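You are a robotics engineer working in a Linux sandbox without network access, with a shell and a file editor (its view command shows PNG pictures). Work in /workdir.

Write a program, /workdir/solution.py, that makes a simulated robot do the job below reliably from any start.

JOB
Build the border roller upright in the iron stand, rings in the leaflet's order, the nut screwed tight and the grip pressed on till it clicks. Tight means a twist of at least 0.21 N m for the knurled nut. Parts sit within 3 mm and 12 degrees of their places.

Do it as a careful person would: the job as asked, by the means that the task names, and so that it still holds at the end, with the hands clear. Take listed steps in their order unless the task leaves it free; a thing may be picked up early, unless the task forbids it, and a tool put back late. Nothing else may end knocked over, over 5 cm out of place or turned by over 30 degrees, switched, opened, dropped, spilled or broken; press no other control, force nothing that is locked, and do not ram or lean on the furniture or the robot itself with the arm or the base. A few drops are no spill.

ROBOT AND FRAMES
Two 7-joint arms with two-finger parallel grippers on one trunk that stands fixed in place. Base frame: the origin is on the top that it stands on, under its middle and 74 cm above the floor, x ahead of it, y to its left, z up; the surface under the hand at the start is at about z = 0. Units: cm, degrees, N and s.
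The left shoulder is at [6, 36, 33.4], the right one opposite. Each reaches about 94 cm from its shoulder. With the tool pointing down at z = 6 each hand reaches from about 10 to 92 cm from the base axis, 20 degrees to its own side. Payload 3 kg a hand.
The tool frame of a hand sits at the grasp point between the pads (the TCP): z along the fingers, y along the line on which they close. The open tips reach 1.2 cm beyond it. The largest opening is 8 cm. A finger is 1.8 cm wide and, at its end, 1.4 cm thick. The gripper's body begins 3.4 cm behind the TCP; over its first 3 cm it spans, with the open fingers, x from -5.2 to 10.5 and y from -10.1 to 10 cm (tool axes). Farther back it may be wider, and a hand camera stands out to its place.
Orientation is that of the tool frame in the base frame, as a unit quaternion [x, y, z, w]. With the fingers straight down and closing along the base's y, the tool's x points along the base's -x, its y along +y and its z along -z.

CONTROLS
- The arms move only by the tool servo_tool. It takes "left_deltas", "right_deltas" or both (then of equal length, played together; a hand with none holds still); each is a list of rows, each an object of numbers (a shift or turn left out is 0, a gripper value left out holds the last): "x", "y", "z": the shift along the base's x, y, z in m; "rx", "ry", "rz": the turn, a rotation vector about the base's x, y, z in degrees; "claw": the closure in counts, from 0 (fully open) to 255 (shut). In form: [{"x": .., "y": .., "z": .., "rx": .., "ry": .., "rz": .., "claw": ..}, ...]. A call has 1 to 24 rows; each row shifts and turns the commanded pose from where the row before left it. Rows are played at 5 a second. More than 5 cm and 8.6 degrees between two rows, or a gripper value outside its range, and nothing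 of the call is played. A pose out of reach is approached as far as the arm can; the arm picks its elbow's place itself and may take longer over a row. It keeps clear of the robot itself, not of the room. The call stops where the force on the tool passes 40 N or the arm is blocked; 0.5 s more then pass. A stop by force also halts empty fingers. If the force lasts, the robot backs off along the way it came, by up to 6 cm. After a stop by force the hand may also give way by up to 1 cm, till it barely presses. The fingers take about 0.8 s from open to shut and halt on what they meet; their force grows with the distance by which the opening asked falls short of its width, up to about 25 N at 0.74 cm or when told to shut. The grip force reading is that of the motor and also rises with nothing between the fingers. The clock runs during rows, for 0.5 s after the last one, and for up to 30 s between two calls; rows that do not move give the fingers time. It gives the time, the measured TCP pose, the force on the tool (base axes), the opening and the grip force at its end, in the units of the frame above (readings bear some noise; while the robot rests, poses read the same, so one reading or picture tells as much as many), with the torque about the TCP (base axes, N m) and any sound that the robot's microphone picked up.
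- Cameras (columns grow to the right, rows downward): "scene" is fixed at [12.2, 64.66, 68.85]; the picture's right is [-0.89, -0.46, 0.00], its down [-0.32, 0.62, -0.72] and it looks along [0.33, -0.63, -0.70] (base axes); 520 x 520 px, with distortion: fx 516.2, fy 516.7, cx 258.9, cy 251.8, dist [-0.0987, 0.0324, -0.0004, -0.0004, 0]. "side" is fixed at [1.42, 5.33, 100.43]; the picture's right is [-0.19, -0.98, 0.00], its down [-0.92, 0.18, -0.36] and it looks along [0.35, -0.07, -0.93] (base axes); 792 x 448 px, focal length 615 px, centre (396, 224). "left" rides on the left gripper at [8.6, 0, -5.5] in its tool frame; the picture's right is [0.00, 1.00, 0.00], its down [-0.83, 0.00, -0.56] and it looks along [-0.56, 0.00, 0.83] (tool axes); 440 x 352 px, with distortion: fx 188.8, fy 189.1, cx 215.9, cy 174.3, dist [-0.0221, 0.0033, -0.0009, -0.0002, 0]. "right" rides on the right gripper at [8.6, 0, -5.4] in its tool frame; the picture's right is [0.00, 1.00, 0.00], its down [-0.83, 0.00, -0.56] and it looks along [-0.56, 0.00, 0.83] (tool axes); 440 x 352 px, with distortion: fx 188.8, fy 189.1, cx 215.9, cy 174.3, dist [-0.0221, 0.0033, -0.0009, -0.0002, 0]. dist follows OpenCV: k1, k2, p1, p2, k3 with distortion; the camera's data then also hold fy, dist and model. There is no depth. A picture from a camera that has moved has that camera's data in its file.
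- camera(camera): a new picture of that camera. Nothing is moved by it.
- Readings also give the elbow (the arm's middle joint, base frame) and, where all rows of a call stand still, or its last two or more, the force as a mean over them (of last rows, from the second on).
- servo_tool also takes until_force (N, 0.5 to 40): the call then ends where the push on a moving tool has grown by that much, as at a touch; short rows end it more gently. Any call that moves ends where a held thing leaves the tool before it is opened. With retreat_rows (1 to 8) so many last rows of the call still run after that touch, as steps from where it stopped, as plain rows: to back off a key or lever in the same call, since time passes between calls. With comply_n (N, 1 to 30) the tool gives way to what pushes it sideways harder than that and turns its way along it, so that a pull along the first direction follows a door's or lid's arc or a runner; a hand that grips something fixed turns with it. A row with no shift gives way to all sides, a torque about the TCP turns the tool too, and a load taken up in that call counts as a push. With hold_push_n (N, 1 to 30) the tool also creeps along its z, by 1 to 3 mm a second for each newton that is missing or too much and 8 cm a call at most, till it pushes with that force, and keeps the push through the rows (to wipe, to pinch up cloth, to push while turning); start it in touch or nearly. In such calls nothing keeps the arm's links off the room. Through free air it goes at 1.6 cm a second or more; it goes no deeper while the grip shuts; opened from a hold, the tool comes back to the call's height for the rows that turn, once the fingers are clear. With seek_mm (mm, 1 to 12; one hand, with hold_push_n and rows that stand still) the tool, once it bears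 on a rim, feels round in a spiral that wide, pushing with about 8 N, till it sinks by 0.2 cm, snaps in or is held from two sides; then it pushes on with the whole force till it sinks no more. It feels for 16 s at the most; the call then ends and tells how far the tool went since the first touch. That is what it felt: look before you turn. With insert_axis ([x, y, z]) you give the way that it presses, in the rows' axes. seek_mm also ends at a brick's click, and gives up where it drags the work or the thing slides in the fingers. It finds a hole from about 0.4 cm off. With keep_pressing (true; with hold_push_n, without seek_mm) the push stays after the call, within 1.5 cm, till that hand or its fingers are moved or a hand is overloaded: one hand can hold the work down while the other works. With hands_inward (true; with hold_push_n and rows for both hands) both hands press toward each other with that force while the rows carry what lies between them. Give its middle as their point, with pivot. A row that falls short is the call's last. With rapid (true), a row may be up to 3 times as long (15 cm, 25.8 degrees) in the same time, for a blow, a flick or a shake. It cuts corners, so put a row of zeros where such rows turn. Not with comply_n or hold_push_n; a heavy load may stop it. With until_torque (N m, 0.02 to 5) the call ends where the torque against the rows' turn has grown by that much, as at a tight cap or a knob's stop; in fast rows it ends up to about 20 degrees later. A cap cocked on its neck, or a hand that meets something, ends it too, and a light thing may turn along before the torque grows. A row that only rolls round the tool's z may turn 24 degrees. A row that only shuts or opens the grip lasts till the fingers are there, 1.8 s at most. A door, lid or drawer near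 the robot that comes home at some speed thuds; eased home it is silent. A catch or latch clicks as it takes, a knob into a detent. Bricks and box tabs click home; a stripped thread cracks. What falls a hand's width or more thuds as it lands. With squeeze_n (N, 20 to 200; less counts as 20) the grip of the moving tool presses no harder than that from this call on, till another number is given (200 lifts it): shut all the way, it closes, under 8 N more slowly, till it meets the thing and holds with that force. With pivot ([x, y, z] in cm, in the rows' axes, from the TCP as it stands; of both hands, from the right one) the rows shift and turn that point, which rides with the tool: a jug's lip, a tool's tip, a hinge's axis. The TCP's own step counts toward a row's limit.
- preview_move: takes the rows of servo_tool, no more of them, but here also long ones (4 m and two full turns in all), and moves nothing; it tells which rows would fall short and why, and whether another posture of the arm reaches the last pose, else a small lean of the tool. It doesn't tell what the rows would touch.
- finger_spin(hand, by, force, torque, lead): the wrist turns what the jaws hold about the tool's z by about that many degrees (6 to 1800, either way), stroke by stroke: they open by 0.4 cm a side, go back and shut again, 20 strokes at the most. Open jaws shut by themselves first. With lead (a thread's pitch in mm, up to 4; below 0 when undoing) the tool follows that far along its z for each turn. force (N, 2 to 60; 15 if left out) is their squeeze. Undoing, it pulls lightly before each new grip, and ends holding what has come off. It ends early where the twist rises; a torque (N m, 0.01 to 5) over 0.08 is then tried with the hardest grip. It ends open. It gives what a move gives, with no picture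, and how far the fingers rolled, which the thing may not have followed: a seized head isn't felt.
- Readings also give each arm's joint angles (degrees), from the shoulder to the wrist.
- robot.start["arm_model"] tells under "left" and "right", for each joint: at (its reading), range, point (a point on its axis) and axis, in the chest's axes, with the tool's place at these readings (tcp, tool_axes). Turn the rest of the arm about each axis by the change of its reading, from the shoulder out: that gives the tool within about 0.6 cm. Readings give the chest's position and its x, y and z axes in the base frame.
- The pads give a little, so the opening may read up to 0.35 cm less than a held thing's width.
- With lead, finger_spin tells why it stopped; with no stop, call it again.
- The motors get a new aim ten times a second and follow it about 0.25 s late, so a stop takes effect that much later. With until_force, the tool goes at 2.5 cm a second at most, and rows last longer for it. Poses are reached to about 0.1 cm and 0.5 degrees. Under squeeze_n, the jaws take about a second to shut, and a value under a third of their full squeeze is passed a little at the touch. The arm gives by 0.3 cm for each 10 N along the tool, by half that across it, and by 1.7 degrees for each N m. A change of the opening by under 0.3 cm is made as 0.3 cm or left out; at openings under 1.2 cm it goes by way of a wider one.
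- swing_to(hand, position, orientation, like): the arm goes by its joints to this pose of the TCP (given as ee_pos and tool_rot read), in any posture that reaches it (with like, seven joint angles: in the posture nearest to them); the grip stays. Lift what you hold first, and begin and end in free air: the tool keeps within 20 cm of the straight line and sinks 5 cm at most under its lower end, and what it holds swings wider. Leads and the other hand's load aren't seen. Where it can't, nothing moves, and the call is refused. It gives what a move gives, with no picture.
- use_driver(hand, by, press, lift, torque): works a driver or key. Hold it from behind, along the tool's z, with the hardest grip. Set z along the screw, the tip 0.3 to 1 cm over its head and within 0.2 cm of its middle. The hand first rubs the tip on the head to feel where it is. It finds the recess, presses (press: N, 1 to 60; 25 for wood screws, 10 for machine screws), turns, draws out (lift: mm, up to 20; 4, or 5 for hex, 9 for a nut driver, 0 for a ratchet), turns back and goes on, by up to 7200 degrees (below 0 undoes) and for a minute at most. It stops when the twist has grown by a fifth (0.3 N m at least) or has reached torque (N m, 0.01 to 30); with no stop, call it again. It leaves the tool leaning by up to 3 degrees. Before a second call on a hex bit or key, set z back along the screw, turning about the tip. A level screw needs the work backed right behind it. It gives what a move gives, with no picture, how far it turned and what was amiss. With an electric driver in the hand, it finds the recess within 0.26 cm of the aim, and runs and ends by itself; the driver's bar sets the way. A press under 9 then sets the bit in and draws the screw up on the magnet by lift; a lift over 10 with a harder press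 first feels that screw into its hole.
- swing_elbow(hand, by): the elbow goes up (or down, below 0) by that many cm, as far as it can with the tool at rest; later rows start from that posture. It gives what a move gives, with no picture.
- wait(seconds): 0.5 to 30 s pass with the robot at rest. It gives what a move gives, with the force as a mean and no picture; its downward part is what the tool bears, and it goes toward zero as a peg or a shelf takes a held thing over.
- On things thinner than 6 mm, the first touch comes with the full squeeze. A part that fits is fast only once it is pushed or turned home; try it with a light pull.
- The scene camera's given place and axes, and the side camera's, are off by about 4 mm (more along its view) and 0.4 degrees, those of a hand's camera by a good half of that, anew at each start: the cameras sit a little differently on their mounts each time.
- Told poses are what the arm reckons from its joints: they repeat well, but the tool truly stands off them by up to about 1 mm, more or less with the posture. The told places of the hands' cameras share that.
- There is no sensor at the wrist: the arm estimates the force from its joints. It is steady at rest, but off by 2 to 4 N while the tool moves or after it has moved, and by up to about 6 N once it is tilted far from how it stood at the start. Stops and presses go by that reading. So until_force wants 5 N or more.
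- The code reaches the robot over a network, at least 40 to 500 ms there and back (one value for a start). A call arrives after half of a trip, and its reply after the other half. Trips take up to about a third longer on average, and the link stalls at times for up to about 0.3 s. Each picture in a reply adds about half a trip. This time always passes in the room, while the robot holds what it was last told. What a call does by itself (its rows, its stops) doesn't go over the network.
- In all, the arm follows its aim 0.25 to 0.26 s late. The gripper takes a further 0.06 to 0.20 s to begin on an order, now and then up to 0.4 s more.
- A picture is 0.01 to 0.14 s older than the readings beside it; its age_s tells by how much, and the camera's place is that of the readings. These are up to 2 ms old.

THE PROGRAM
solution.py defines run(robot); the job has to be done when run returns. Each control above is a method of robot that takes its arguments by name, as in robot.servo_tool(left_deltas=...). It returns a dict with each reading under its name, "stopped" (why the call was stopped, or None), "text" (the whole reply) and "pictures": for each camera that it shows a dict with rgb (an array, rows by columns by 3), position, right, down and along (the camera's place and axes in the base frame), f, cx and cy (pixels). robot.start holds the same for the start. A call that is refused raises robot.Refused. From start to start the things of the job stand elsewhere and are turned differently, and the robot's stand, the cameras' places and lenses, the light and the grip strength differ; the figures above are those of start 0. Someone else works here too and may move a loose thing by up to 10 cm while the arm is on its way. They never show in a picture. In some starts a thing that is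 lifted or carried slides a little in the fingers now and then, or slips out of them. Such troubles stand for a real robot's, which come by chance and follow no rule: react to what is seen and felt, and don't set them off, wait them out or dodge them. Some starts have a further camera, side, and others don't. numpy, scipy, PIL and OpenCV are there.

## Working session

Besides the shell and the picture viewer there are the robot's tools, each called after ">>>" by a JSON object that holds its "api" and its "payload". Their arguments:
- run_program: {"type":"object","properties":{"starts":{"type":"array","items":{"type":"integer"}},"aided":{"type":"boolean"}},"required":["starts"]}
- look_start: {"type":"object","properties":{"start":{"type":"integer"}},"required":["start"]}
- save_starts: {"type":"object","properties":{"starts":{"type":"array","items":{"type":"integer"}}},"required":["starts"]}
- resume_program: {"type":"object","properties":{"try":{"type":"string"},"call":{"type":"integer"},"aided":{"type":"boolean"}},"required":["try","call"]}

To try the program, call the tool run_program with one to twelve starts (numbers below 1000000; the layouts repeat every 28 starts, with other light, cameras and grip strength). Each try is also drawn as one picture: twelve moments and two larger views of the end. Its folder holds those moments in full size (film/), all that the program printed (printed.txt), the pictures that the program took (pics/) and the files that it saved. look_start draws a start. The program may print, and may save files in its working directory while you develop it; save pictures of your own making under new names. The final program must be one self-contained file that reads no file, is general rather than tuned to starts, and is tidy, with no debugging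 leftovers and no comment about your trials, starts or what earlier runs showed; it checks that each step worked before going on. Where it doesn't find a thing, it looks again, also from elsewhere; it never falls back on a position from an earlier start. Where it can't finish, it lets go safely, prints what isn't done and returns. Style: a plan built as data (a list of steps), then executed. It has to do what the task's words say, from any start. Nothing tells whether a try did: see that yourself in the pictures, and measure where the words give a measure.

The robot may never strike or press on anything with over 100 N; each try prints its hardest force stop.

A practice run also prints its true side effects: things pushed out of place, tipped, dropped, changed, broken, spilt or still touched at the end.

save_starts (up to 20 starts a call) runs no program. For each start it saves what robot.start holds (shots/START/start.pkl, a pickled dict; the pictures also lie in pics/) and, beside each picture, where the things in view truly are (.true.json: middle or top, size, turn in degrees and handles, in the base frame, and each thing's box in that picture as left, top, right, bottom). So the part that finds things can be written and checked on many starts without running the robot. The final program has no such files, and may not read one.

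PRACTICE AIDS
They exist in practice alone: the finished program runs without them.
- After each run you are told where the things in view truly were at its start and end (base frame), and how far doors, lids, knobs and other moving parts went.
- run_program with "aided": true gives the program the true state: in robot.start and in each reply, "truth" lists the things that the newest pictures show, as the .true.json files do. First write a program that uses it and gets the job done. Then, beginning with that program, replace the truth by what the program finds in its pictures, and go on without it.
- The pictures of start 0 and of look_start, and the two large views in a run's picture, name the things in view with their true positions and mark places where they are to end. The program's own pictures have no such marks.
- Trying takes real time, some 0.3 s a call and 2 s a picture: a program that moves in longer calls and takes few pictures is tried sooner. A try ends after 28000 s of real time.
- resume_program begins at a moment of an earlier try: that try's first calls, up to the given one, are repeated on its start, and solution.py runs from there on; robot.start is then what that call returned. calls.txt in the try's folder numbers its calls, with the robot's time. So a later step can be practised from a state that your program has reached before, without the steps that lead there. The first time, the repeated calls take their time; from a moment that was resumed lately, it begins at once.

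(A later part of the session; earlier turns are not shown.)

>>> {"api": "run_program", "payload": {"starts": [58,59,73,76,80,81,83,61,65,69,77,78], "aided": true}}

```text
start 58: the program ran to its end; ended at 438 s after 179 calls; force stops 0; side effects: none; picture: runs/022_start58/film.png
truly, at the start (base frame, cm): iron stand middle [31.6, -10.0, 2.5], turned -115.0 degrees; roller spindle middle [42.5, 18.0, 2.2], turned -100.0 degrees; metal flange middle [36.6, 13.3, 1.0], turned -172.0 degrees; bar ring middle [39.9, -28.4, 1.2], turned -60.0 degrees; wooden spacer middle [8.1, 24.2, 0.4], turned -117.0 degrees; dot ring middle [30.9, 26.1, 1.2], turned -122.0 degrees; wooden spacer middle [43.2, -1.4, 1.0], turned -73.0 degrees; leaf ring middle [12.7, -7.6, 0.6], turned 167.0 degrees; wooden spacer middle [17.2, -28.9, 1.0], turned 104.0 degrees; diamond ring middle [9.7, 10.9, 0.6], turned -32.0 degrees; wooden spacer middle [36.8, -21.3, 1.0], turned 21.0 degrees; cross ring middle [20.1, -44.4, 1.2], turned -19.0 degrees; metal flange middle [31.8, -46.3, 1.0], turned 44.0 degrees; knurled nut middle [44.6, -8.2, 1.1], turned 78.0 degrees; wooden grip middle [38.0, -43.2, 1.9], turned -155.0 degrees; border roller leaflet middle [59.2, -7.0, 13.3], turned -90.0 degrees
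truly, at the end (base frame, cm): iron stand middle [31.6, -10.0, 2.5], turned -115.0 degrees; roller spindle middle [20.3, 8.1, 2.1], turned 135.0 degrees; metal flange middle [36.6, 13.3, 1.0], turned -172.0 degrees; bar ring middle [39.9, -28.4, 1.2], turned -60.0 degrees; wooden spacer middle [8.1, 24.2, 0.4], turned -117.0 degrees; dot ring middle [30.9, 26.1, 1.2], turned -122.0 degrees; wooden spacer middle [43.2, -1.4, 1.0], turned -73.0 degrees; leaf ring middle [12.7, -7.6, 0.6], turned 167.0 degrees; wooden spacer middle [17.2, -28.9, 1.0], turned 104.0 degrees; diamond ring middle [9.7, 10.9, 0.6], turned -32.0 degrees; wooden spacer middle [36.8, -21.3, 1.0], turned 21.0 degrees; cross ring middle [20.1, -44.4, 1.2], turned -19.0 degrees; metal flange middle [31.8, -46.3, 1.0], turned 44.0 degrees; knurled nut middle [44.6, -8.2, 1.1], turned 78.0 degrees; wooden grip middle [38.0, -43.2, 1.9], turned -155.0 degrees; address label middle [23.5, -66.5, 7.5], turned -90.0 degrees
[41] The leaflet's order of rings: blue, red, green, yellow, purple
[51] Trying to set the spindle in the stand: the right hand finds no room to work.
[81] Trying to set the spindle in the stand: the right hand finds no room to work.
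[112] Trying to set the spindle in the stand: the right hand finds no room to work.
[142] Trying to set the spindle in the stand: the right hand finds no room to work.
[173] Trying to set the spindle in the stand: the right hand finds no room to work.
[179] Not done: set the spindle in the stand; see that the spindle stands; thread the lower flange; thread ring 1; thread spacer 1; thread ring 2; thread spacer 2; thread ring 3; thread spacer 3; thread ring 4; thread spacer 4; thread ring 5; thread the upper flange; set the nut on the stud; screw the nut tight; set the grip on the stud; press the grip on till it clicks; take the hands clear
calls 179 pictures 55 clock 438 cpu 69 real 468

start 59: the program ran to its end; ended at 1895 s after 633 calls; force stops 0; side effects: none; picture: runs/022_start59/film.png
truly, at the start (base frame, cm): iron stand middle [37.4, -6.2, 2.5], turned -90.0 degrees; roller spindle middle [48.1, 18.7, 2.2], turned -101.0 degrees; metal flange middle [44.9, -15.5, 1.0], turned 1.0 degrees; bar ring middle [41.6, -27.8, 1.2], turned -86.0 degrees; wooden spacer middle [21.9, 8.1, 0.8], turned 110.0 degrees; dot ring middle [36.9, 19.9, 1.2], turned -178.0 degrees; wooden spacer middle [37.9, 11.0, 1.0], turned -173.0 degrees; leaf ring middle [27.4, -4.6, 1.2], turned 173.0 degrees; wooden spacer middle [42.9, -41.8, 1.0], turned 155.0 degrees; diamond ring middle [11.1, 15.2, 0.6], turned 78.0 degrees; wooden spacer middle [48.1, -24.2, 1.0], turned 84.0 degrees; cross ring middle [23.4, -43.1, 1.2], turned -100.0 degrees; metal flange middle [22.7, -28.4, 1.0], turned 168.0 degrees; knurled nut middle [50.6, -7.5, 1.1], turned 84.0 degrees; wooden grip middle [51.5, -34.4, 1.9], turned -25.0 degrees; border roller leaflet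 middle [64.6, -4.9, 13.3], turned -91.0 degrees
truly, at the end (base frame, cm): iron stand middle [37.5, -6.3, 2.5], turned -93.0 degrees; roller spindle middle [37.5, -6.3, 12.1], turned 85.0 degrees; metal flange middle [37.4, -6.4, 9.6], turned 38.0 degrees; bar ring middle [37.4, -6.4, 10.6], turned -94.0 degrees; wooden spacer middle [37.4, -6.4, 17.6], turned 128.0 degrees; dot ring middle [37.5, -6.3, 12.6], turned 177.0 degrees; wooden spacer middle [37.5, -6.3, 13.6], turned -176.0 degrees; leaf ring middle [37.5, -6.3, 14.6], turned 177.0 degrees; wooden spacer middle [37.4, -6.3, 11.6], turned 152.0 degrees; diamond ring middle [37.5, -6.3, 16.6], turned 88.0 degrees; wooden spacer middle [37.4, -6.4, 15.6], turned 80.0 degrees; cross ring middle [37.5, -6.3, 18.6], turned -92.0 degrees; metal flange middle [37.5, -6.3, 19.6], turned 162.0 degrees; knurled nut middle [37.5, -6.3, 20.5], turned 168.0 degrees; wooden grip middle [37.5, -6.3, 23.9], turned -95.0 degrees; yellow t-shirt middle [25.3, 53.9, 3.2], its own corners (two of the hem, then the upper outer ends) [[17.4, 53.5, 0.1], [24.6, 54.4, 0.1], [30.2, 44.1, 0.1], [19.8, 61.6, 0.1]], the middle of its top edge [33.7, 51.7, 0.5], 20% lying open
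[43] The leaflet's order of rings: blue, red, green, yellow, purple
[248] Trying to thread ring 4: the right hand fell short on its way (None).
[271] Trying to thread ring 4: the right hand fell short on its way (None).
[390] Trying to set the nut on the stud: something is in the way of the fingers at the nut.
[421] Trying to set the nut on the stud: something is in the way of the fingers at the nut.
[510] Trying to screw the nut tight: the nut is not tight on the flange.
[633] The border roller is built.
calls 633 pictures 132 clock 1894 cpu 72 real 3426

start 73: the program ran to its end; ended at 1693 s after 628 calls; force stops 0; side effects: none; picture: runs/022_start73/film.png
truly, at the start (base frame, cm): iron stand middle [31.7, -3.6, 2.5], turned -70.0 degrees; roller spindle middle [42.5, 23.0, 2.2], turned -100.0 degrees; metal flange middle [32.5, 18.7, 1.0], turned -22.0 degrees; bar ring middle [43.0, -16.5, 1.2], turned 164.0 degrees; wooden spacer middle [16.4, 23.1, 0.9], turned 145.0 degrees; dot ring middle [27.2, 30.2, 1.2], turned -4.0 degrees; wooden spacer middle [45.8, 5.0, 1.0], turned 23.0 degrees; leaf ring middle [17.4, -8.4, 1.2], turned 32.0 degrees; wooden spacer middle [45.4, -33.1, 1.0], turned -134.0 degrees; diamond ring middle [13.3, 13.3, 0.6], turned 161.0 degrees; wooden spacer middle [31.4, -17.7, 1.0], turned -87.0 degrees; cross ring middle [31.9, -28.6, 1.2], turned 138.0 degrees; metal flange middle [38.9, -33.1, 1.0], turned -88.0 degrees; knurled nut middle [44.3, -3.7, 1.1], turned -71.0 degrees; wooden grip middle [33.5, -38.7, 1.9], turned 26.0 degrees; border roller leaflet middle [59.8, -2.2, 13.3], turned -89.0 degrees
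truly, at the end (base frame, cm): iron stand middle [31.7, -3.7, 2.5], turned -72.0 degrees; roller spindle middle [31.7, -3.6, 12.1], turned 108.0 degrees; metal flange middle [31.7, -3.7, 9.6], turned -24.0 degrees; bar ring middle [31.7, -3.6, 10.6], turned -162.0 degrees; wooden spacer middle [31.7, -3.6, 17.6], turned 163.0 degrees; dot ring middle [31.7, -3.6, 12.6], turned 19.0 degrees; wooden spacer middle [31.7, -3.7, 13.6], turned 1.0 degrees; leaf ring middle [31.7, -3.7, 14.6], turned 17.0 degrees; wooden spacer middle [31.7, -3.7, 11.6], turned -136.0 degrees; diamond ring middle [31.7, -3.6, 16.6], turned 107.0 degrees; wooden spacer middle [31.6, -3.6, 15.6], turned -109.0 degrees; cross ring middle [31.7, -3.6, 18.6], turned 107.0 degrees; metal flange middle [31.6, -3.7, 19.6], turned -91.0 degrees; knurled nut middle [31.7, -3.6, 20.5], turned -120.0 degrees; wooden grip middle [31.7, -3.6, 23.9], turned 71.0 degrees; address label middle [23.5, -61.5, 7.5], turned -90.0 degrees
[43] The leaflet's order of rings: blue, red, green, yellow, purple
[244] Trying to thread ring 4: the yellow ring is no longer where it was seen.
[270] Trying to thread ring 4: something is in the way of the fingers at the yellow ring.
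[455] Trying to screw the nut tight: the nut is not tight on the flange.
[628] The border roller is built.
calls 628 pictures 121 clock 1693 cpu 68 real 2939

start 76: the program ran to its end; ended at 502 s after 208 calls; force stops 0; side effects: none; picture: runs/022_start76/film.png
truly, at the start (base frame, cm): iron stand middle [37.7, -2.9, 2.5], turned -90.0 degrees; roller spindle middle [48.0, 22.2, 2.2], turned -97.0 degrees; metal flange middle [38.1, 19.6, 1.0], turned -90.0 degrees; bar ring middle [38.8, -24.4, 1.2], turned -82.0 degrees; wooden spacer middle [28.4, 34.9, 1.0], turned -174.0 degrees; dot ring middle [35.7, 35.1, 1.2], turned 60.0 degrees; wooden spacer middle [39.1, 6.3, 1.0], turned 22.0 degrees; leaf ring middle [24.0, -12.8, 1.2], turned 101.0 degrees; wooden spacer middle [40.7, -39.1, 1.0], turned 117.0 degrees; diamond ring middle [31.6, 16.1, 1.2], turned -75.0 degrees; wooden spacer middle [48.7, -21.5, 1.0], turned 127.0 degrees; cross ring middle [48.8, -37.6, 1.2], turned -176.0 degrees; metal flange middle [28.4, -24.6, 1.0], turned 116.0 degrees; knurled nut middle [49.9, -3.3, 1.1], turned -13.0 degrees; wooden grip middle [28.9, -38.8, 1.9], turned 5.0 degrees; border roller leaflet middle [64.7, -5.3, 13.3], turned -91.0 degrees
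truly, at the end (base frame, cm): iron stand middle [37.7, -2.9, 2.5], turned -90.0 degrees; roller spindle middle [24.9, 27.6, 2.1], turned -89.0 degrees; metal flange middle [38.1, 19.6, 1.0], turned -90.0 degrees; bar ring middle [38.8, -24.4, 1.2], turned -82.0 degrees; wooden spacer middle [28.4, 34.9, 1.0], turned -174.0 degrees; dot ring middle [35.7, 35.1, 1.2], turned 60.0 degrees; wooden spacer middle [39.1, 6.3, 1.0], turned 22.0 degrees; leaf ring middle [24.0, -12.8, 1.2], turned 101.0 degrees; wooden spacer middle [40.7, -39.1, 1.0], turned 117.0 degrees; diamond ring middle [31.6, 16.1, 1.2], turned -75.0 degrees; wooden spacer middle [48.7, -21.5, 1.0], turned 127.0 degrees; cross ring middle [48.8, -37.6, 1.2], turned -176.0 degrees; metal flange middle [28.4, -24.6, 1.0], turned 116.0 degrees; knurled nut middle [49.9, -3.3, 1.1], turned -13.0 degrees; wooden grip middle [28.9, -38.8, 1.9], turned 5.0 degrees; address label middle [28.5, -61.5, 7.5], turned -90.0 degrees
[47] The leaflet's order of rings: blue, red, green, yellow, purple
[58] Trying to set the spindle in the stand: the stand is not where it was seen.
[92] Trying to set the spindle in the stand: the stand is not where it was seen.
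[127] Trying to set the spindle in the stand: the stand is not where it was seen.
[163] Trying to set the spindle in the stand: the stand is not where it was seen.
[199] Trying to set the spindle in the stand: the stand is not where it was seen.
[208] Not done: set the spindle in the stand; see that the spindle stands; thread the lower flange; thread ring 1; thread spacer 1; thread ring 2; thread spacer 2; thread ring 3; thread spacer 3; thread ring 4; thread spacer 4; thread ring 5; thread the upper flange; set the nut on the stud; screw the nut tight; set the grip on the stud; press the grip on till it clicks; take the hands clear
calls 208 pictures 62 clock 501 cpu 71 real 572

start 80: the program ran to its end; ended at 468 s after 203 calls; force stops 0; side effects: none; picture: runs/022_start80/film.png
truly, at the start (base frame, cm): iron stand middle [39.0, -6.2, 2.5], turned -165.0 degrees; roller spindle middle [42.5, 18.0, 2.2], turned -129.0 degrees; metal flange middle [32.5, 15.5, 1.0], turned -90.0 degrees; bar ring middle [33.0, -28.5, 1.2], turned -82.0 degrees; wooden spacer middle [16.9, 25.7, 1.0], turned -2.0 degrees; dot ring middle [8.9, 5.9, 0.6], turned 180.0 degrees; wooden spacer middle [34.3, 6.6, 1.0], turned -90.0 degrees; leaf ring middle [18.6, -15.7, 1.2], turned 162.0 degrees; wooden spacer middle [21.9, -24.5, 1.0], turned -65.0 degrees; diamond ring middle [25.4, 8.6, 1.2], turned -149.0 degrees; wooden spacer middle [34.5, -21.8, 1.0], turned 80.0 degrees; cross ring middle [20.6, -44.9, 1.2], turned -25.0 degrees; metal flange middle [22.4, -35.5, 1.0], turned 156.0 degrees; knurled nut middle [44.6, -18.5, 1.1], turned 16.0 degrees; wooden grip middle [31.3, -36.3, 1.9], turned 153.0 degrees; border roller leaflet middle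 [59.2, -5.6, 13.3], turned -90.0 degrees
truly, at the end (base frame, cm): iron stand middle [39.0, -6.2, 2.5], turned -165.0 degrees; roller spindle middle [25.7, 22.5, 2.1], turned -45.0 degrees; metal flange middle [32.5, 15.5, 1.0], turned -90.0 degrees; bar ring middle [33.0, -28.5, 1.2], turned -82.0 degrees; wooden spacer middle [16.9, 25.7, 1.0], turned -2.0 degrees; dot ring middle [8.9, 5.9, 0.6], turned 180.0 degrees; wooden spacer middle [34.3, 6.6, 1.0], turned -90.0 degrees; leaf ring middle [18.6, -15.7, 1.2], turned 162.0 degrees; wooden spacer middle [21.9, -24.5, 1.0], turned -65.0 degrees; diamond ring middle [25.4, 8.6, 1.2], turned -149.0 degrees; wooden spacer middle [34.5, -21.8, 1.0], turned 80.0 degrees; cross ring middle [20.6, -44.9, 1.2], turned -25.0 degrees; metal flange middle [22.4, -35.5, 1.0], turned 156.0 degrees; knurled nut middle [44.6, -18.5, 1.1], turned 16.0 degrees; wooden grip middle [31.3, -36.3, 1.9], turned 153.0 degrees; address label middle [23.5, -66.5, 7.5], turned -90.0 degrees
[41] The leaflet's order of rings: blue, red, green, yellow, purple
[53] Trying to set the spindle in the stand: the stand is not where it was seen.
[97] Trying to set the spindle in the stand: the stand is not where it was seen.
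[130] Trying to set the spindle in the stand: the stand is not where it was seen.
[163] Trying to set the spindle in the stand: the stand is not where it was seen.
[196] Trying to set the spindle in the stand: the stand is not where it was seen.
[203] Not done: set the spindle in the stand; see that the spindle stands; thread the lower flange; thread ring 1; thread spacer 1; thread ring 2; thread spacer 2; thread ring 3; thread spacer 3; thread ring 4; thread spacer 4; thread ring 5; thread the upper flange; set the nut on the stud; screw the nut tight; set the grip on the stud; press the grip on till it clicks; take the hands clear
calls 203 pictures 62 clock 468 cpu 75 real 564

start 81: the program ran to its end; ended at 436 s after 200 calls; force stops 0; side effects: none; picture: runs/022_start81/film.png
truly, at the start (base frame, cm): iron stand middle [37.0, -12.0, 2.5], turned -90.0 degrees; roller spindle middle [47.5, 13.0, 2.2], turned -100.0 degrees; metal flange middle [38.5, 7.9, 1.0], turned -5.0 degrees; bar ring middle [43.4, -34.4, 1.2], turned -41.0 degrees; wooden spacer middle [25.4, 9.2, 1.0], turned 67.0 degrees; dot ring middle [30.5, 20.7, 1.2], turned -42.0 degrees; wooden spacer middle [38.1, -1.1, 1.0], turned -127.0 degrees; leaf ring middle [15.1, -13.6, 0.6], turned -22.0 degrees; wooden spacer middle [20.7, -32.5, 0.7], turned 61.0 degrees; diamond ring middle [31.0, 0.8, 1.2], turned 116.0 degrees; wooden spacer middle [50.7, -5.0, 1.0], turned -18.0 degrees; cross ring middle [22.9, -44.7, 1.2], turned 54.0 degrees; metal flange middle [52.1, -42.6, 1.0], turned -155.0 degrees; knurled nut middle [50.9, -19.4, 1.1], turned -173.0 degrees; wooden grip middle [35.2, -49.5, 1.9], turned -33.0 degrees; border roller leaflet middle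 [64.5, -11.1, 13.3], turned -90.0 degrees
truly, at the end (base frame, cm): iron stand middle [37.0, -12.0, 2.5], turned -90.0 degrees; roller spindle middle [38.7, -30.6, 2.1], turned -45.0 degrees; metal flange middle [38.5, 7.9, 1.0], turned -5.0 degrees; bar ring middle [43.7, -34.6, 1.2], turned -42.0 degrees; wooden spacer middle [25.4, 9.2, 1.0], turned 67.0 degrees; dot ring middle [30.5, 20.7, 1.2], turned -42.0 degrees; wooden spacer middle [38.1, -1.1, 1.0], turned -127.0 degrees; leaf ring middle [15.1, -13.6, 0.6], turned -22.0 degrees; wooden spacer middle [20.7, -32.5, 0.7], turned 61.0 degrees; diamond ring middle [31.0, 0.8, 1.2], turned 116.0 degrees; wooden spacer middle [50.7, -5.0, 1.0], turned -18.0 degrees; cross ring middle [22.9, -44.7, 1.2], turned 54.0 degrees; metal flange middle [52.1, -42.6, 1.0], turned -155.0 degrees; knurled nut middle [50.9, -19.4, 1.1], turned -173.0 degrees; wooden grip middle [35.2, -49.5, 1.9], turned -33.0 degrees; yellow t-shirt middle [25.3, 48.9, 3.2], its own corners (two of the hem, then the upper outer ends) [[17.4, 48.5, 0.1], [24.6, 49.4, 0.1], [30.2, 39.1, 0.1], [19.8, 56.6, 0.1]], the middle of its top edge [33.6, 46.7, 0.5], 20% lying open
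[43] The leaflet's order of rings: blue, red, green, yellow, purple
[57] Trying to set the spindle in the stand: the stand is not where it was seen.
[91] Trying to set the spindle in the stand: the stand is not where it was seen.
[125] Trying to set the spindle in the stand: the stand is not where it was seen.
[160] Trying to set the spindle in the stand: the stand is not where it was seen.
[193] Trying to set the spindle in the stand: the stand is not where it was seen.
[200] Not done: set the spindle in the stand; see that the spindle stands; thread the lower flange; thread ring 1; thread spacer 1; thread ring 2; thread spacer 2; thread ring 3; thread spacer 3; thread ring 4; thread spacer 4; thread ring 5; thread the upper flange; set the nut on the stud; screw the nut tight; set the grip on the stud; press the grip on till it clicks; take the hands clear
calls 200 pictures 61 clock 436 cpu 69 real 474

start 83: the program ran to its end; ended at 904 s after 418 calls; force stops 0; side effects: none; picture: runs/022_start83/film.png
truly, at the start (base frame, cm): iron stand middle [45.3, 4.4, 2.5], turned 76.0 degrees; roller spindle middle [47.5, 28.0, 2.2], turned -133.0 degrees; metal flange middle [37.5, 25.5, 1.0], turned -90.0 degrees; bar ring middle [38.0, -18.5, 1.2], turned -82.0 degrees; wooden spacer middle [12.3, 26.0, 0.4], turned -100.0 degrees; dot ring middle [33.1, 35.2, 1.2], turned -5.0 degrees; wooden spacer middle [42.9, 21.8, 1.0], turned 86.0 degrees; leaf ring middle [23.7, -6.1, 1.2], turned -108.0 degrees; wooden spacer middle [39.9, -28.3, 1.0], turned 164.0 degrees; diamond ring middle [22.4, 17.3, 1.2], turned -60.0 degrees; wooden spacer middle [39.5, -11.2, 1.0], turned -39.0 degrees; cross ring middle [47.2, -29.8, 1.2],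 turned -97.0 degrees; metal flange middle [30.4, -32.9, 1.0], turned -115.0 degrees; knurled nut middle [45.6, -9.4, 1.1], turned 75.0 degrees; wooden grip middle [55.2, -21.0, 1.3], turned 17.0 degrees; border roller leaflet middle [64.2, 3.0, 13.3], turned -90.0 degrees
truly, at the end (base frame, cm): iron stand middle [45.3, 4.4, 2.5], turned 76.0 degrees; roller spindle middle [45.3, 4.4, 12.1], turned -14.0 degrees; metal flange middle [45.4, 4.4, 9.6], turned -85.0 degrees; bar ring middle [45.3, 4.4, 10.6], turned -105.0 degrees; wooden spacer middle [12.3, 26.0, 0.4], turned -100.0 degrees; dot ring middle [45.3, 4.4, 12.6], turned -14.0 degrees; wooden spacer middle [45.3, 4.4, 15.5], turned 63.0 degrees; leaf ring middle [45.3, 4.3, 14.5], turned -104.0 degrees; wooden spacer middle [45.3, 4.3, 11.6], turned 160.0 degrees; diamond ring middle [45.3, 4.4, 16.5], turned -14.0 degrees; wooden spacer middle [45.2, 4.4, 13.6], turned -43.0 degrees; cross ring middle [47.2, -29.8, 1.2], turned -97.0 degrees; metal flange middle [30.4, -32.9, 1.0], turned -115.0 degrees; knurled nut middle [45.6, -9.4, 1.1], turned 75.0 degrees; wooden grip middle [55.2, -21.0, 1.3], turned 17.0 degrees; address label middle [28.5, -56.5, 7.5], turned -90.0 degrees
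[42] The leaflet's order of rings: blue, red, green, yellow, purple
[57] Trying to set the spindle in the stand: the stand is not where it was seen.
[91] Trying to set the spindle in the stand: the stand is not where it was seen.
[328] Trying to thread spacer 4: the right hand fell short on its way (None).
[349] Trying to thread spacer 4: the right hand fell short on its way (None).
[372] Trying to thread spacer 4: the right hand fell short on its way (None).
[395] Trying to thread spacer 4: the right hand fell short on its way (None).
[416] Trying to thread spacer 4: the right hand fell short on its way (None).
[418] Not done: thread spacer 4; thread ring 5; thread the upper flange; set the nut on the stud; screw the nut tight; set the grip on the stud; press the grip on till it clicks; take the hands clear
calls 418 pictures 110 clock 904 cpu 89 real 924

start 61: the program ran to its end; ended at 1589 s after 536 calls; force stops 0; side effects: none; picture: runs/022_start61/film.png
truly, at the start (base frame, cm): iron stand middle [37.0, -2.0, 2.5], turned -90.0 degrees; roller spindle middle [47.5, 23.0, 2.2], turned -96.0 degrees; metal flange middle [36.5, 18.4, 1.0], turned 38.0 degrees; bar ring middle [48.5, -6.0, 1.2], turned 52.0 degrees; wooden spacer middle [28.3, 27.0, 1.0], turned -33.0 degrees; dot ring middle [16.1, 21.0, 0.6], turned 18.0 degrees; wooden spacer middle [50.0, 5.0, 1.0], turned 75.0 degrees; leaf ring middle [20.3, -3.7, 1.0], turned 46.0 degrees; wooden spacer middle [26.2, -39.7, 1.0], turned -14.0 degrees; diamond ring middle [22.4, 13.2, 1.2], turned -13.0 degrees; wooden spacer middle [38.0, -15.0, 1.0], turned -90.0 degrees; cross ring middle [25.2, -17.2, 1.2], turned 98.0 degrees; metal flange middle [31.6, -25.1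, 1.0], turned 140.0 degrees; knurled nut middle [43.4, -18.3, 1.1], turned 45.0 degrees; wooden grip middle [36.2, -41.9, 1.9], turned 154.0 degrees; border roller leaflet middle [64.4, 0.7, 13.3], turned -91.0 degrees
truly, at the end (base frame, cm): iron stand middle [37.0, -2.0, 2.5], turned -92.0 degrees; roller spindle middle [37.0, -2.0, 12.1], turned 88.0 degrees; metal flange middle [37.0, -2.0, 9.6], turned 25.0 degrees; bar ring middle [37.0, -2.1, 10.6], turned 87.0 degrees; wooden spacer middle [36.9, -2.0, 15.6], turned -37.0 degrees; dot ring middle [36.9, -2.0, 12.6], turned -5.0 degrees; wooden spacer middle [37.0, -2.0, 13.6], turned 52.0 degrees; leaf ring middle [36.9, -2.0, 14.6], turned 176.0 degrees; wooden spacer middle [36.9, -2.1, 17.6], turned -79.0 degrees; diamond ring middle [37.0, -2.0, 16.6], turned -4.0 degrees; wooden spacer middle [37.0, -2.0, 11.6], turned -157.0 degrees; cross ring middle [37.0, -2.0, 18.6], turned 84.0 degrees; metal flange middle [37.0, -2.1, 19.6], turned 116.0 degrees; knurled nut middle [37.0, -2.0, 20.5], turned -29.0 degrees; wooden grip middle [37.0, -2.0, 23.9], turned -78.0 degrees; address label middle [28.5, -61.5, 7.5], turned -90.0 degrees
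[44] The leaflet's order of rings: blue, red, green, yellow, purple
[267] Trying to thread spacer 4: the left hand fell short on its way (None).
[420] Trying to screw the nut tight: the nut is not tight on the flange.
[536] The border roller is built.
calls 536 pictures 105 clock 1589 cpu 57 real 2950

start 65: the program ran to its end; ended at 474 s after 195 calls; force stops 0; side effects: none; picture: runs/022_start65/film.png
truly, at the start (base frame, cm): iron stand middle [40.4, -9.9, 2.5], turned 97.0 degrees; roller spindle middle [47.5, 13.0, 2.2], turned -112.0 degrees; metal flange middle [37.5, 10.5, 1.0], turned -90.0 degrees; bar ring middle [37.2, -29.6, 1.2], turned 127.0 degrees; wooden spacer middle [21.6, 4.2, 0.9], turned -79.0 degrees; dot ring middle [30.7, 24.5, 1.2], turned -118.0 degrees; wooden spacer middle [37.7, 2.1, 1.0], turned 77.0 degrees; leaf ring middle [24.6, -19.2, 1.2], turned -91.0 degrees; wooden spacer middle [23.5, -41.0, 1.0], turned 27.0 degrees; diamond ring middle [22.4, 11.0, 1.2], turned -93.0 degrees; wooden spacer middle [44.7, -25.5, 1.0], turned 78.0 degrees; cross ring middle [25.1, -49.8, 1.2], turned -4.0 degrees; metal flange middle [38.5, -45.8, 1.0], turned 56.0 degrees; knurled nut middle [50.4, -28.2, 1.1], turned -146.0 degrees; wooden grip middle [29.0, -39.4, 1.9], turned 143.0 degrees; border roller leaflet middle [64.1, -15.4, 13.3], turned -91.0 degrees
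truly, at the end (base frame, cm): iron stand middle [40.4, -9.9, 2.5], turned 97.0 degrees; roller spindle middle [37.0, 21.4, 2.1], turned -45.0 degrees; metal flange middle [37.5, 10.5, 1.0], turned -90.0 degrees; bar ring middle [37.2, -29.6, 1.2], turned 127.0 degrees; wooden spacer middle [21.6, 4.2, 0.9], turned -79.0 degrees; dot ring middle [30.7, 24.5, 1.2], turned -118.0 degrees; wooden spacer middle [37.7, 2.1, 1.0], turned 77.0 degrees; leaf ring middle [24.6, -19.2, 1.2], turned -91.0 degrees; wooden spacer middle [23.5, -41.0, 1.0], turned 27.0 degrees; diamond ring middle [22.4, 11.0, 1.2], turned -93.0 degrees; wooden spacer middle [44.7, -25.5, 1.0], turned 78.0 degrees; cross ring middle [25.1, -49.8, 1.2], turned -4.0 degrees; metal flange middle [38.5, -45.8, 1.0], turned 56.0 degrees; knurled nut middle [50.4, -28.2, 1.1], turned -146.0 degrees; wooden grip middle [29.0, -39.4, 1.9], turned 143.0 degrees; yellow t-shirt middle [25.3, 48.9, 3.2], its own corners (two of the hem, then the upper outer ends) [[17.4, 48.5, 0.1], [24.6, 49.4, 0.1], [30.2, 39.1, 0.1], [19.8, 56.6, 0.1]], the middle of its top edge [33.6, 46.7, 0.5], 20% lying open
[43] The leaflet's order of rings: blue, red, green, yellow, purple
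[55] Trying to set the spindle in the stand: the stand is not where it was seen.
[88] Trying to set the spindle in the stand: the stand is not where it was seen.
[121] Trying to set the spindle in the stand: the stand is not where it was seen.
[156] Trying to set the spindle in the stand: the stand is not where it was seen.
[188] Trying to set the spindle in the stand: the stand is not where it was seen.
[195] Not done: set the spindle in the stand; see that the spindle stands; thread the lower flange; thread ring 1; thread spacer 1; thread ring 2; thread spacer 2; thread ring 3; thread spacer 3; thread ring 4; thread spacer 4; thread ring 5; thread the upper flange; set the nut on the stud; screw the nut tight; set the grip on the stud; press the grip on till it clicks; take the hands clear
calls 195 pictures 61 clock 474 cpu 71 real 524

start 69: the program ran to its end; ended at 624 s after 341 calls; force stops 0; side effects: none; picture: runs/022_start69/film.png
truly, at the start (base frame, cm): iron stand middle [37.0, -2.0, 2.5], turned -90.0 degrees; roller spindle middle [47.5, 23.0, 2.2], turned -100.0 degrees; metal flange middle [38.9, 17.7, 1.0], turned 119.0 degrees; bar ring middle [41.6, -22.3, 1.2], turned -90.0 degrees; wooden spacer middle [36.7, 24.8, 1.0], turned -173.0 degrees; dot ring middle [14.9, 12.7, 0.6], turned 7.0 degrees; wooden spacer middle [49.9, -9.8, 1.0], turned -84.0 degrees; leaf ring middle [18.4, -9.9, 0.6], turned -115.0 degrees; wooden spacer middle [26.2, -24.2, 1.0], turned -150.0 degrees; diamond ring middle [15.6, 21.8, 0.6], turned -132.0 degrees; wooden spacer middle [44.1, -12.3, 1.0], turned -128.0 degrees; cross ring middle [29.2, -17.1, 1.2], turned 62.0 degrees; metal flange middle [25.2, -41.2, 1.0], turned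 34.0 degrees; knurled nut middle [47.4, 3.0, 1.1], turned -112.0 degrees; wooden grip middle [53.4, -31.0, 1.5], turned -62.0 degrees; border roller leaflet middle [63.9, -1.7, 13.3], turned -89.0 degrees
truly, at the end (base frame, cm): iron stand middle [37.0, -2.0, 2.5], turned -90.0 degrees; roller spindle middle [37.0, -2.0, 12.1], turned 90.0 degrees; metal flange middle [37.0, -2.0, 9.6], turned 118.0 degrees; bar ring middle [37.0, -2.1, 10.6], turned -91.0 degrees; wooden spacer middle [36.7, 24.8, 1.0], turned -173.0 degrees; dot ring middle [37.1, -2.1, 12.6], turned -1.0 degrees; wooden spacer middle [37.1, -2.0, 15.6], turned -60.0 degrees; leaf ring middle [37.0, -2.0, 14.6], turned -90.0 degrees; wooden spacer middle [37.0, -2.2, 13.6], turned -155.0 degrees; diamond ring middle [7.1, 17.8, 0.6], turned -127.0 degrees; wooden spacer middle [37.1, -2.1, 11.6], turned -174.0 degrees; cross ring middle [29.2, -17.1, 1.2], turned 62.0 degrees; metal flange middle [25.2, -41.2, 1.0], turned 34.0 degrees; knurled nut middle [47.4, 3.0, 1.1], turned -112.0 degrees; wooden grip middle [53.4, -31.0, 1.5], turned -62.0 degrees; address label middle [28.5, -61.5, 7.5], turned -90.0 degrees
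[43] The leaflet's order of rings: blue, red, green, yellow, purple
[237] Trying to thread ring 4: the yellow ring is no longer where it was seen.
[263] Trying to thread ring 4: something is in the way of the fingers at the yellow ring.
[288] Trying to thread ring 4: something is in the way of the fingers at the yellow ring.
[313] Trying to thread ring 4: something is in the way of the fingers at the yellow ring.
[339] Trying to thread ring 4: something is in the way of the fingers at the yellow ring.
[341] Not done: thread ring 4; thread spacer 4; thread ring 5; thread the upper flange; set the nut on the stud; screw the nut tight; set the grip on the stud; press the grip on till it clicks; take the hands clear
calls 341 pictures 91 clock 624 cpu 66 real 680

start 77: the program ran to its end; ended at 1075 s after 510 calls; force stops 0; side effects: none; picture: runs/022_start77/film.png
truly, at the start (base frame, cm): iron stand middle [42.7, -14.9, 2.5], turned -2.0 degrees; roller spindle middle [47.5, 13.0, 2.2], turned -127.0 degrees; metal flange middle [41.3, 9.4, 1.0], turned 163.0 degrees; bar ring middle [38.0, -33.5, 1.2], turned -82.0 degrees; wooden spacer middle [32.3, 8.5, 1.0], turned -63.0 degrees; dot ring middle [25.3, 22.2, 1.2], turned 68.0 degrees; wooden spacer middle [37.5, 1.0, 1.0], turned -90.0 degrees; leaf ring middle [18.1, -17.1, 0.6], turned 77.0 degrees; wooden spacer middle [25.1, -30.8, 1.0], turned 71.0 degrees; diamond ring middle [20.8, 6.4, 1.0], turned 49.0 degrees; wooden spacer middle [44.9, -26.7, 1.0], turned 73.0 degrees; cross ring middle [22.9, -44.1, 1.2], turned -44.0 degrees; metal flange middle [40.7, -43.4, 1.0], turned -70.0 degrees; knurled nut middle [43.0, -5.1, 1.1], turned 37.0 degrees; wooden grip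 middle [48.7, -44.0, 1.9], turned -62.0 degrees; border roller leaflet middle [64.2, -12.0, 13.3], turned -90.0 degrees
truly, at the end (base frame, cm): iron stand middle [42.6, -14.8, 2.5], turned -3.0 degrees; roller spindle middle [42.6, -14.8, 12.1], turned -94.0 degrees; metal flange middle [42.6, -14.9, 19.6], turned 147.0 degrees; bar ring middle [42.6, -14.9, 10.6], turned -96.0 degrees; wooden spacer middle [42.7, -14.8, 13.6], turned -35.0 degrees; dot ring middle [42.6, -14.9, 12.6], turned 86.0 degrees; wooden spacer middle [42.6, -14.8, 11.6], turned -104.0 degrees; leaf ring middle [42.6, -14.8, 14.6], turned 86.0 degrees; wooden spacer middle [42.6, -14.8, 17.6], turned 75.0 degrees; diamond ring middle [42.6, -14.9, 16.6], turned -4.0 degrees; wooden spacer middle [42.6, -14.9, 15.6], turned 61.0 degrees; cross ring middle [42.6, -14.9, 18.6], turned -6.0 degrees; metal flange middle [42.5, -14.8, 9.6], turned -73.0 degrees; knurled nut middle [42.6, -14.8, 20.5], turned 101.0 degrees; wooden grip middle [42.6, -14.8, 23.9], turned -83.0 degrees; yellow t-shirt middle [25.3, 48.9, 3.2], its own corners (two of the hem, then the upper outer ends) [[17.4, 48.5, 0.1], [24.6, 49.4, 0.1], [30.2, 39.1, 0.1], [19.8, 56.6, 0.1]], the middle of its top edge [33.7, 46.7, 0.5], 20% lying open
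[42] The leaflet's order of rings: blue, red, green, yellow, purple
[54] Trying to set the spindle in the stand: the stand is not where it was seen.
[510] The border roller is built.
calls 510 pictures 103 clock 1074 cpu 57 real 1703

start 78: the program ran to its end; ended at 394 s after 192 calls; force stops 0; side effects: none; picture: runs/022_start78/film.png
truly, at the start (base frame, cm): iron stand middle [36.9, -11.3, 2.5], turned -91.0 degrees; roller spindle middle [48.0, 13.4, 2.2], turned -96.0 degrees; metal flange middle [36.4, 6.5, 1.0], turned 177.0 degrees; bar ring middle [37.4, -32.8, 1.2], turned -83.0 degrees; wooden spacer middle [34.2, 19.0, 1.0], turned 20.0 degrees; dot ring middle [26.2, 24.7, 1.2], turned -8.0 degrees; wooden spacer middle [48.1, -12.7, 1.0], turned -110.0 degrees; leaf ring middle [27.1, -14.5, 1.2], turned -16.0 degrees; wooden spacer middle [23.6, -32.2, 1.0], turned -75.0 degrees; diamond ring middle [12.8, 12.6, 0.6], turned 158.0 degrees; wooden spacer middle [43.7, -25.8, 1.0], turned -79.0 degrees; cross ring middle [20.5, -46.6, 1.1], turned 26.0 degrees; metal flange middle [29.3, -39.3, 1.0], turned 10.0 degrees; knurled nut middle [47.4, -3.6, 1.1], turned -78.0 degrees; wooden grip middle [35.9, -49.0, 1.9], turned 42.0 degrees; border roller leaflet middle [64.5, -8.6, 13.3], turned -89.0 degrees
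truly, at the end (base frame, cm): iron stand middle [36.9, -11.3, 2.5], turned -91.0 degrees; roller spindle middle [24.9, 6.2, 2.1], turned -47.0 degrees; metal flange middle [36.4, 6.5, 1.0], turned 177.0 degrees; bar ring middle [37.4, -32.8, 1.2], turned -83.0 degrees; wooden spacer middle [34.2, 19.0, 1.0], turned 20.0 degrees; dot ring middle [26.2, 24.7, 1.2], turned -8.0 degrees; wooden spacer middle [48.1, -12.7, 1.0], turned -110.0 degrees; leaf ring middle [27.1, -14.5, 1.2], turned -16.0 degrees; wooden spacer middle [23.6, -32.2, 1.0], turned -75.0 degrees; diamond ring middle [12.8, 12.6, 0.6], turned 158.0 degrees; wooden spacer middle [43.7, -25.8, 1.0], turned -79.0 degrees; metal flange middle [29.3, -39.3, 1.0], turned 10.0 degrees; knurled nut middle [47.4, -3.6, 1.1], turned -78.0 degrees; wooden grip middle [35.9, -49.0, 1.9], turned 42.0 degrees; yellow t-shirt middle [25.3, 48.9, 3.2], its own corners (two of the hem, then the upper outer ends) [[17.4, 48.5, 0.1], [24.6, 49.4, 0.1], [30.2, 39.1, 0.1], [19.8, 56.6, 0.1]], the middle of its top edge [33.6, 46.7, 0.5], 20% lying open; address label middle [28.5, -71.5, 7.5], turned -90.0 degrees
[43] The leaflet's order of rings: blue, red, green, yellow, purple
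[55] Trying to set the spindle in the stand: the stand is not where it was seen.
[88] Trying to set the spindle in the stand: the stand is not where it was seen.
[119] Trying to set the spindle in the stand: the stand is not where it was seen.
[153] Trying to set the spindle in the stand: the stand is not where it was seen.
[186] Trying to set the spindle in the stand: the stand is not where it was seen.
[192] Not done: set the spindle in the stand; see that the spindle stands; thread the lower flange; thread ring 1; thread spacer 1; thread ring 2; thread spacer 2; thread ring 3; thread spacer 3; thread ring 4; thread spacer 4; thread ring 5; thread the upper flange; set the nut on the stud; screw the nut tight; set the grip on the stud; press the grip on till it clicks; take the hands clear
calls 192 pictures 61 clock 394 cpu 72 real 474
```

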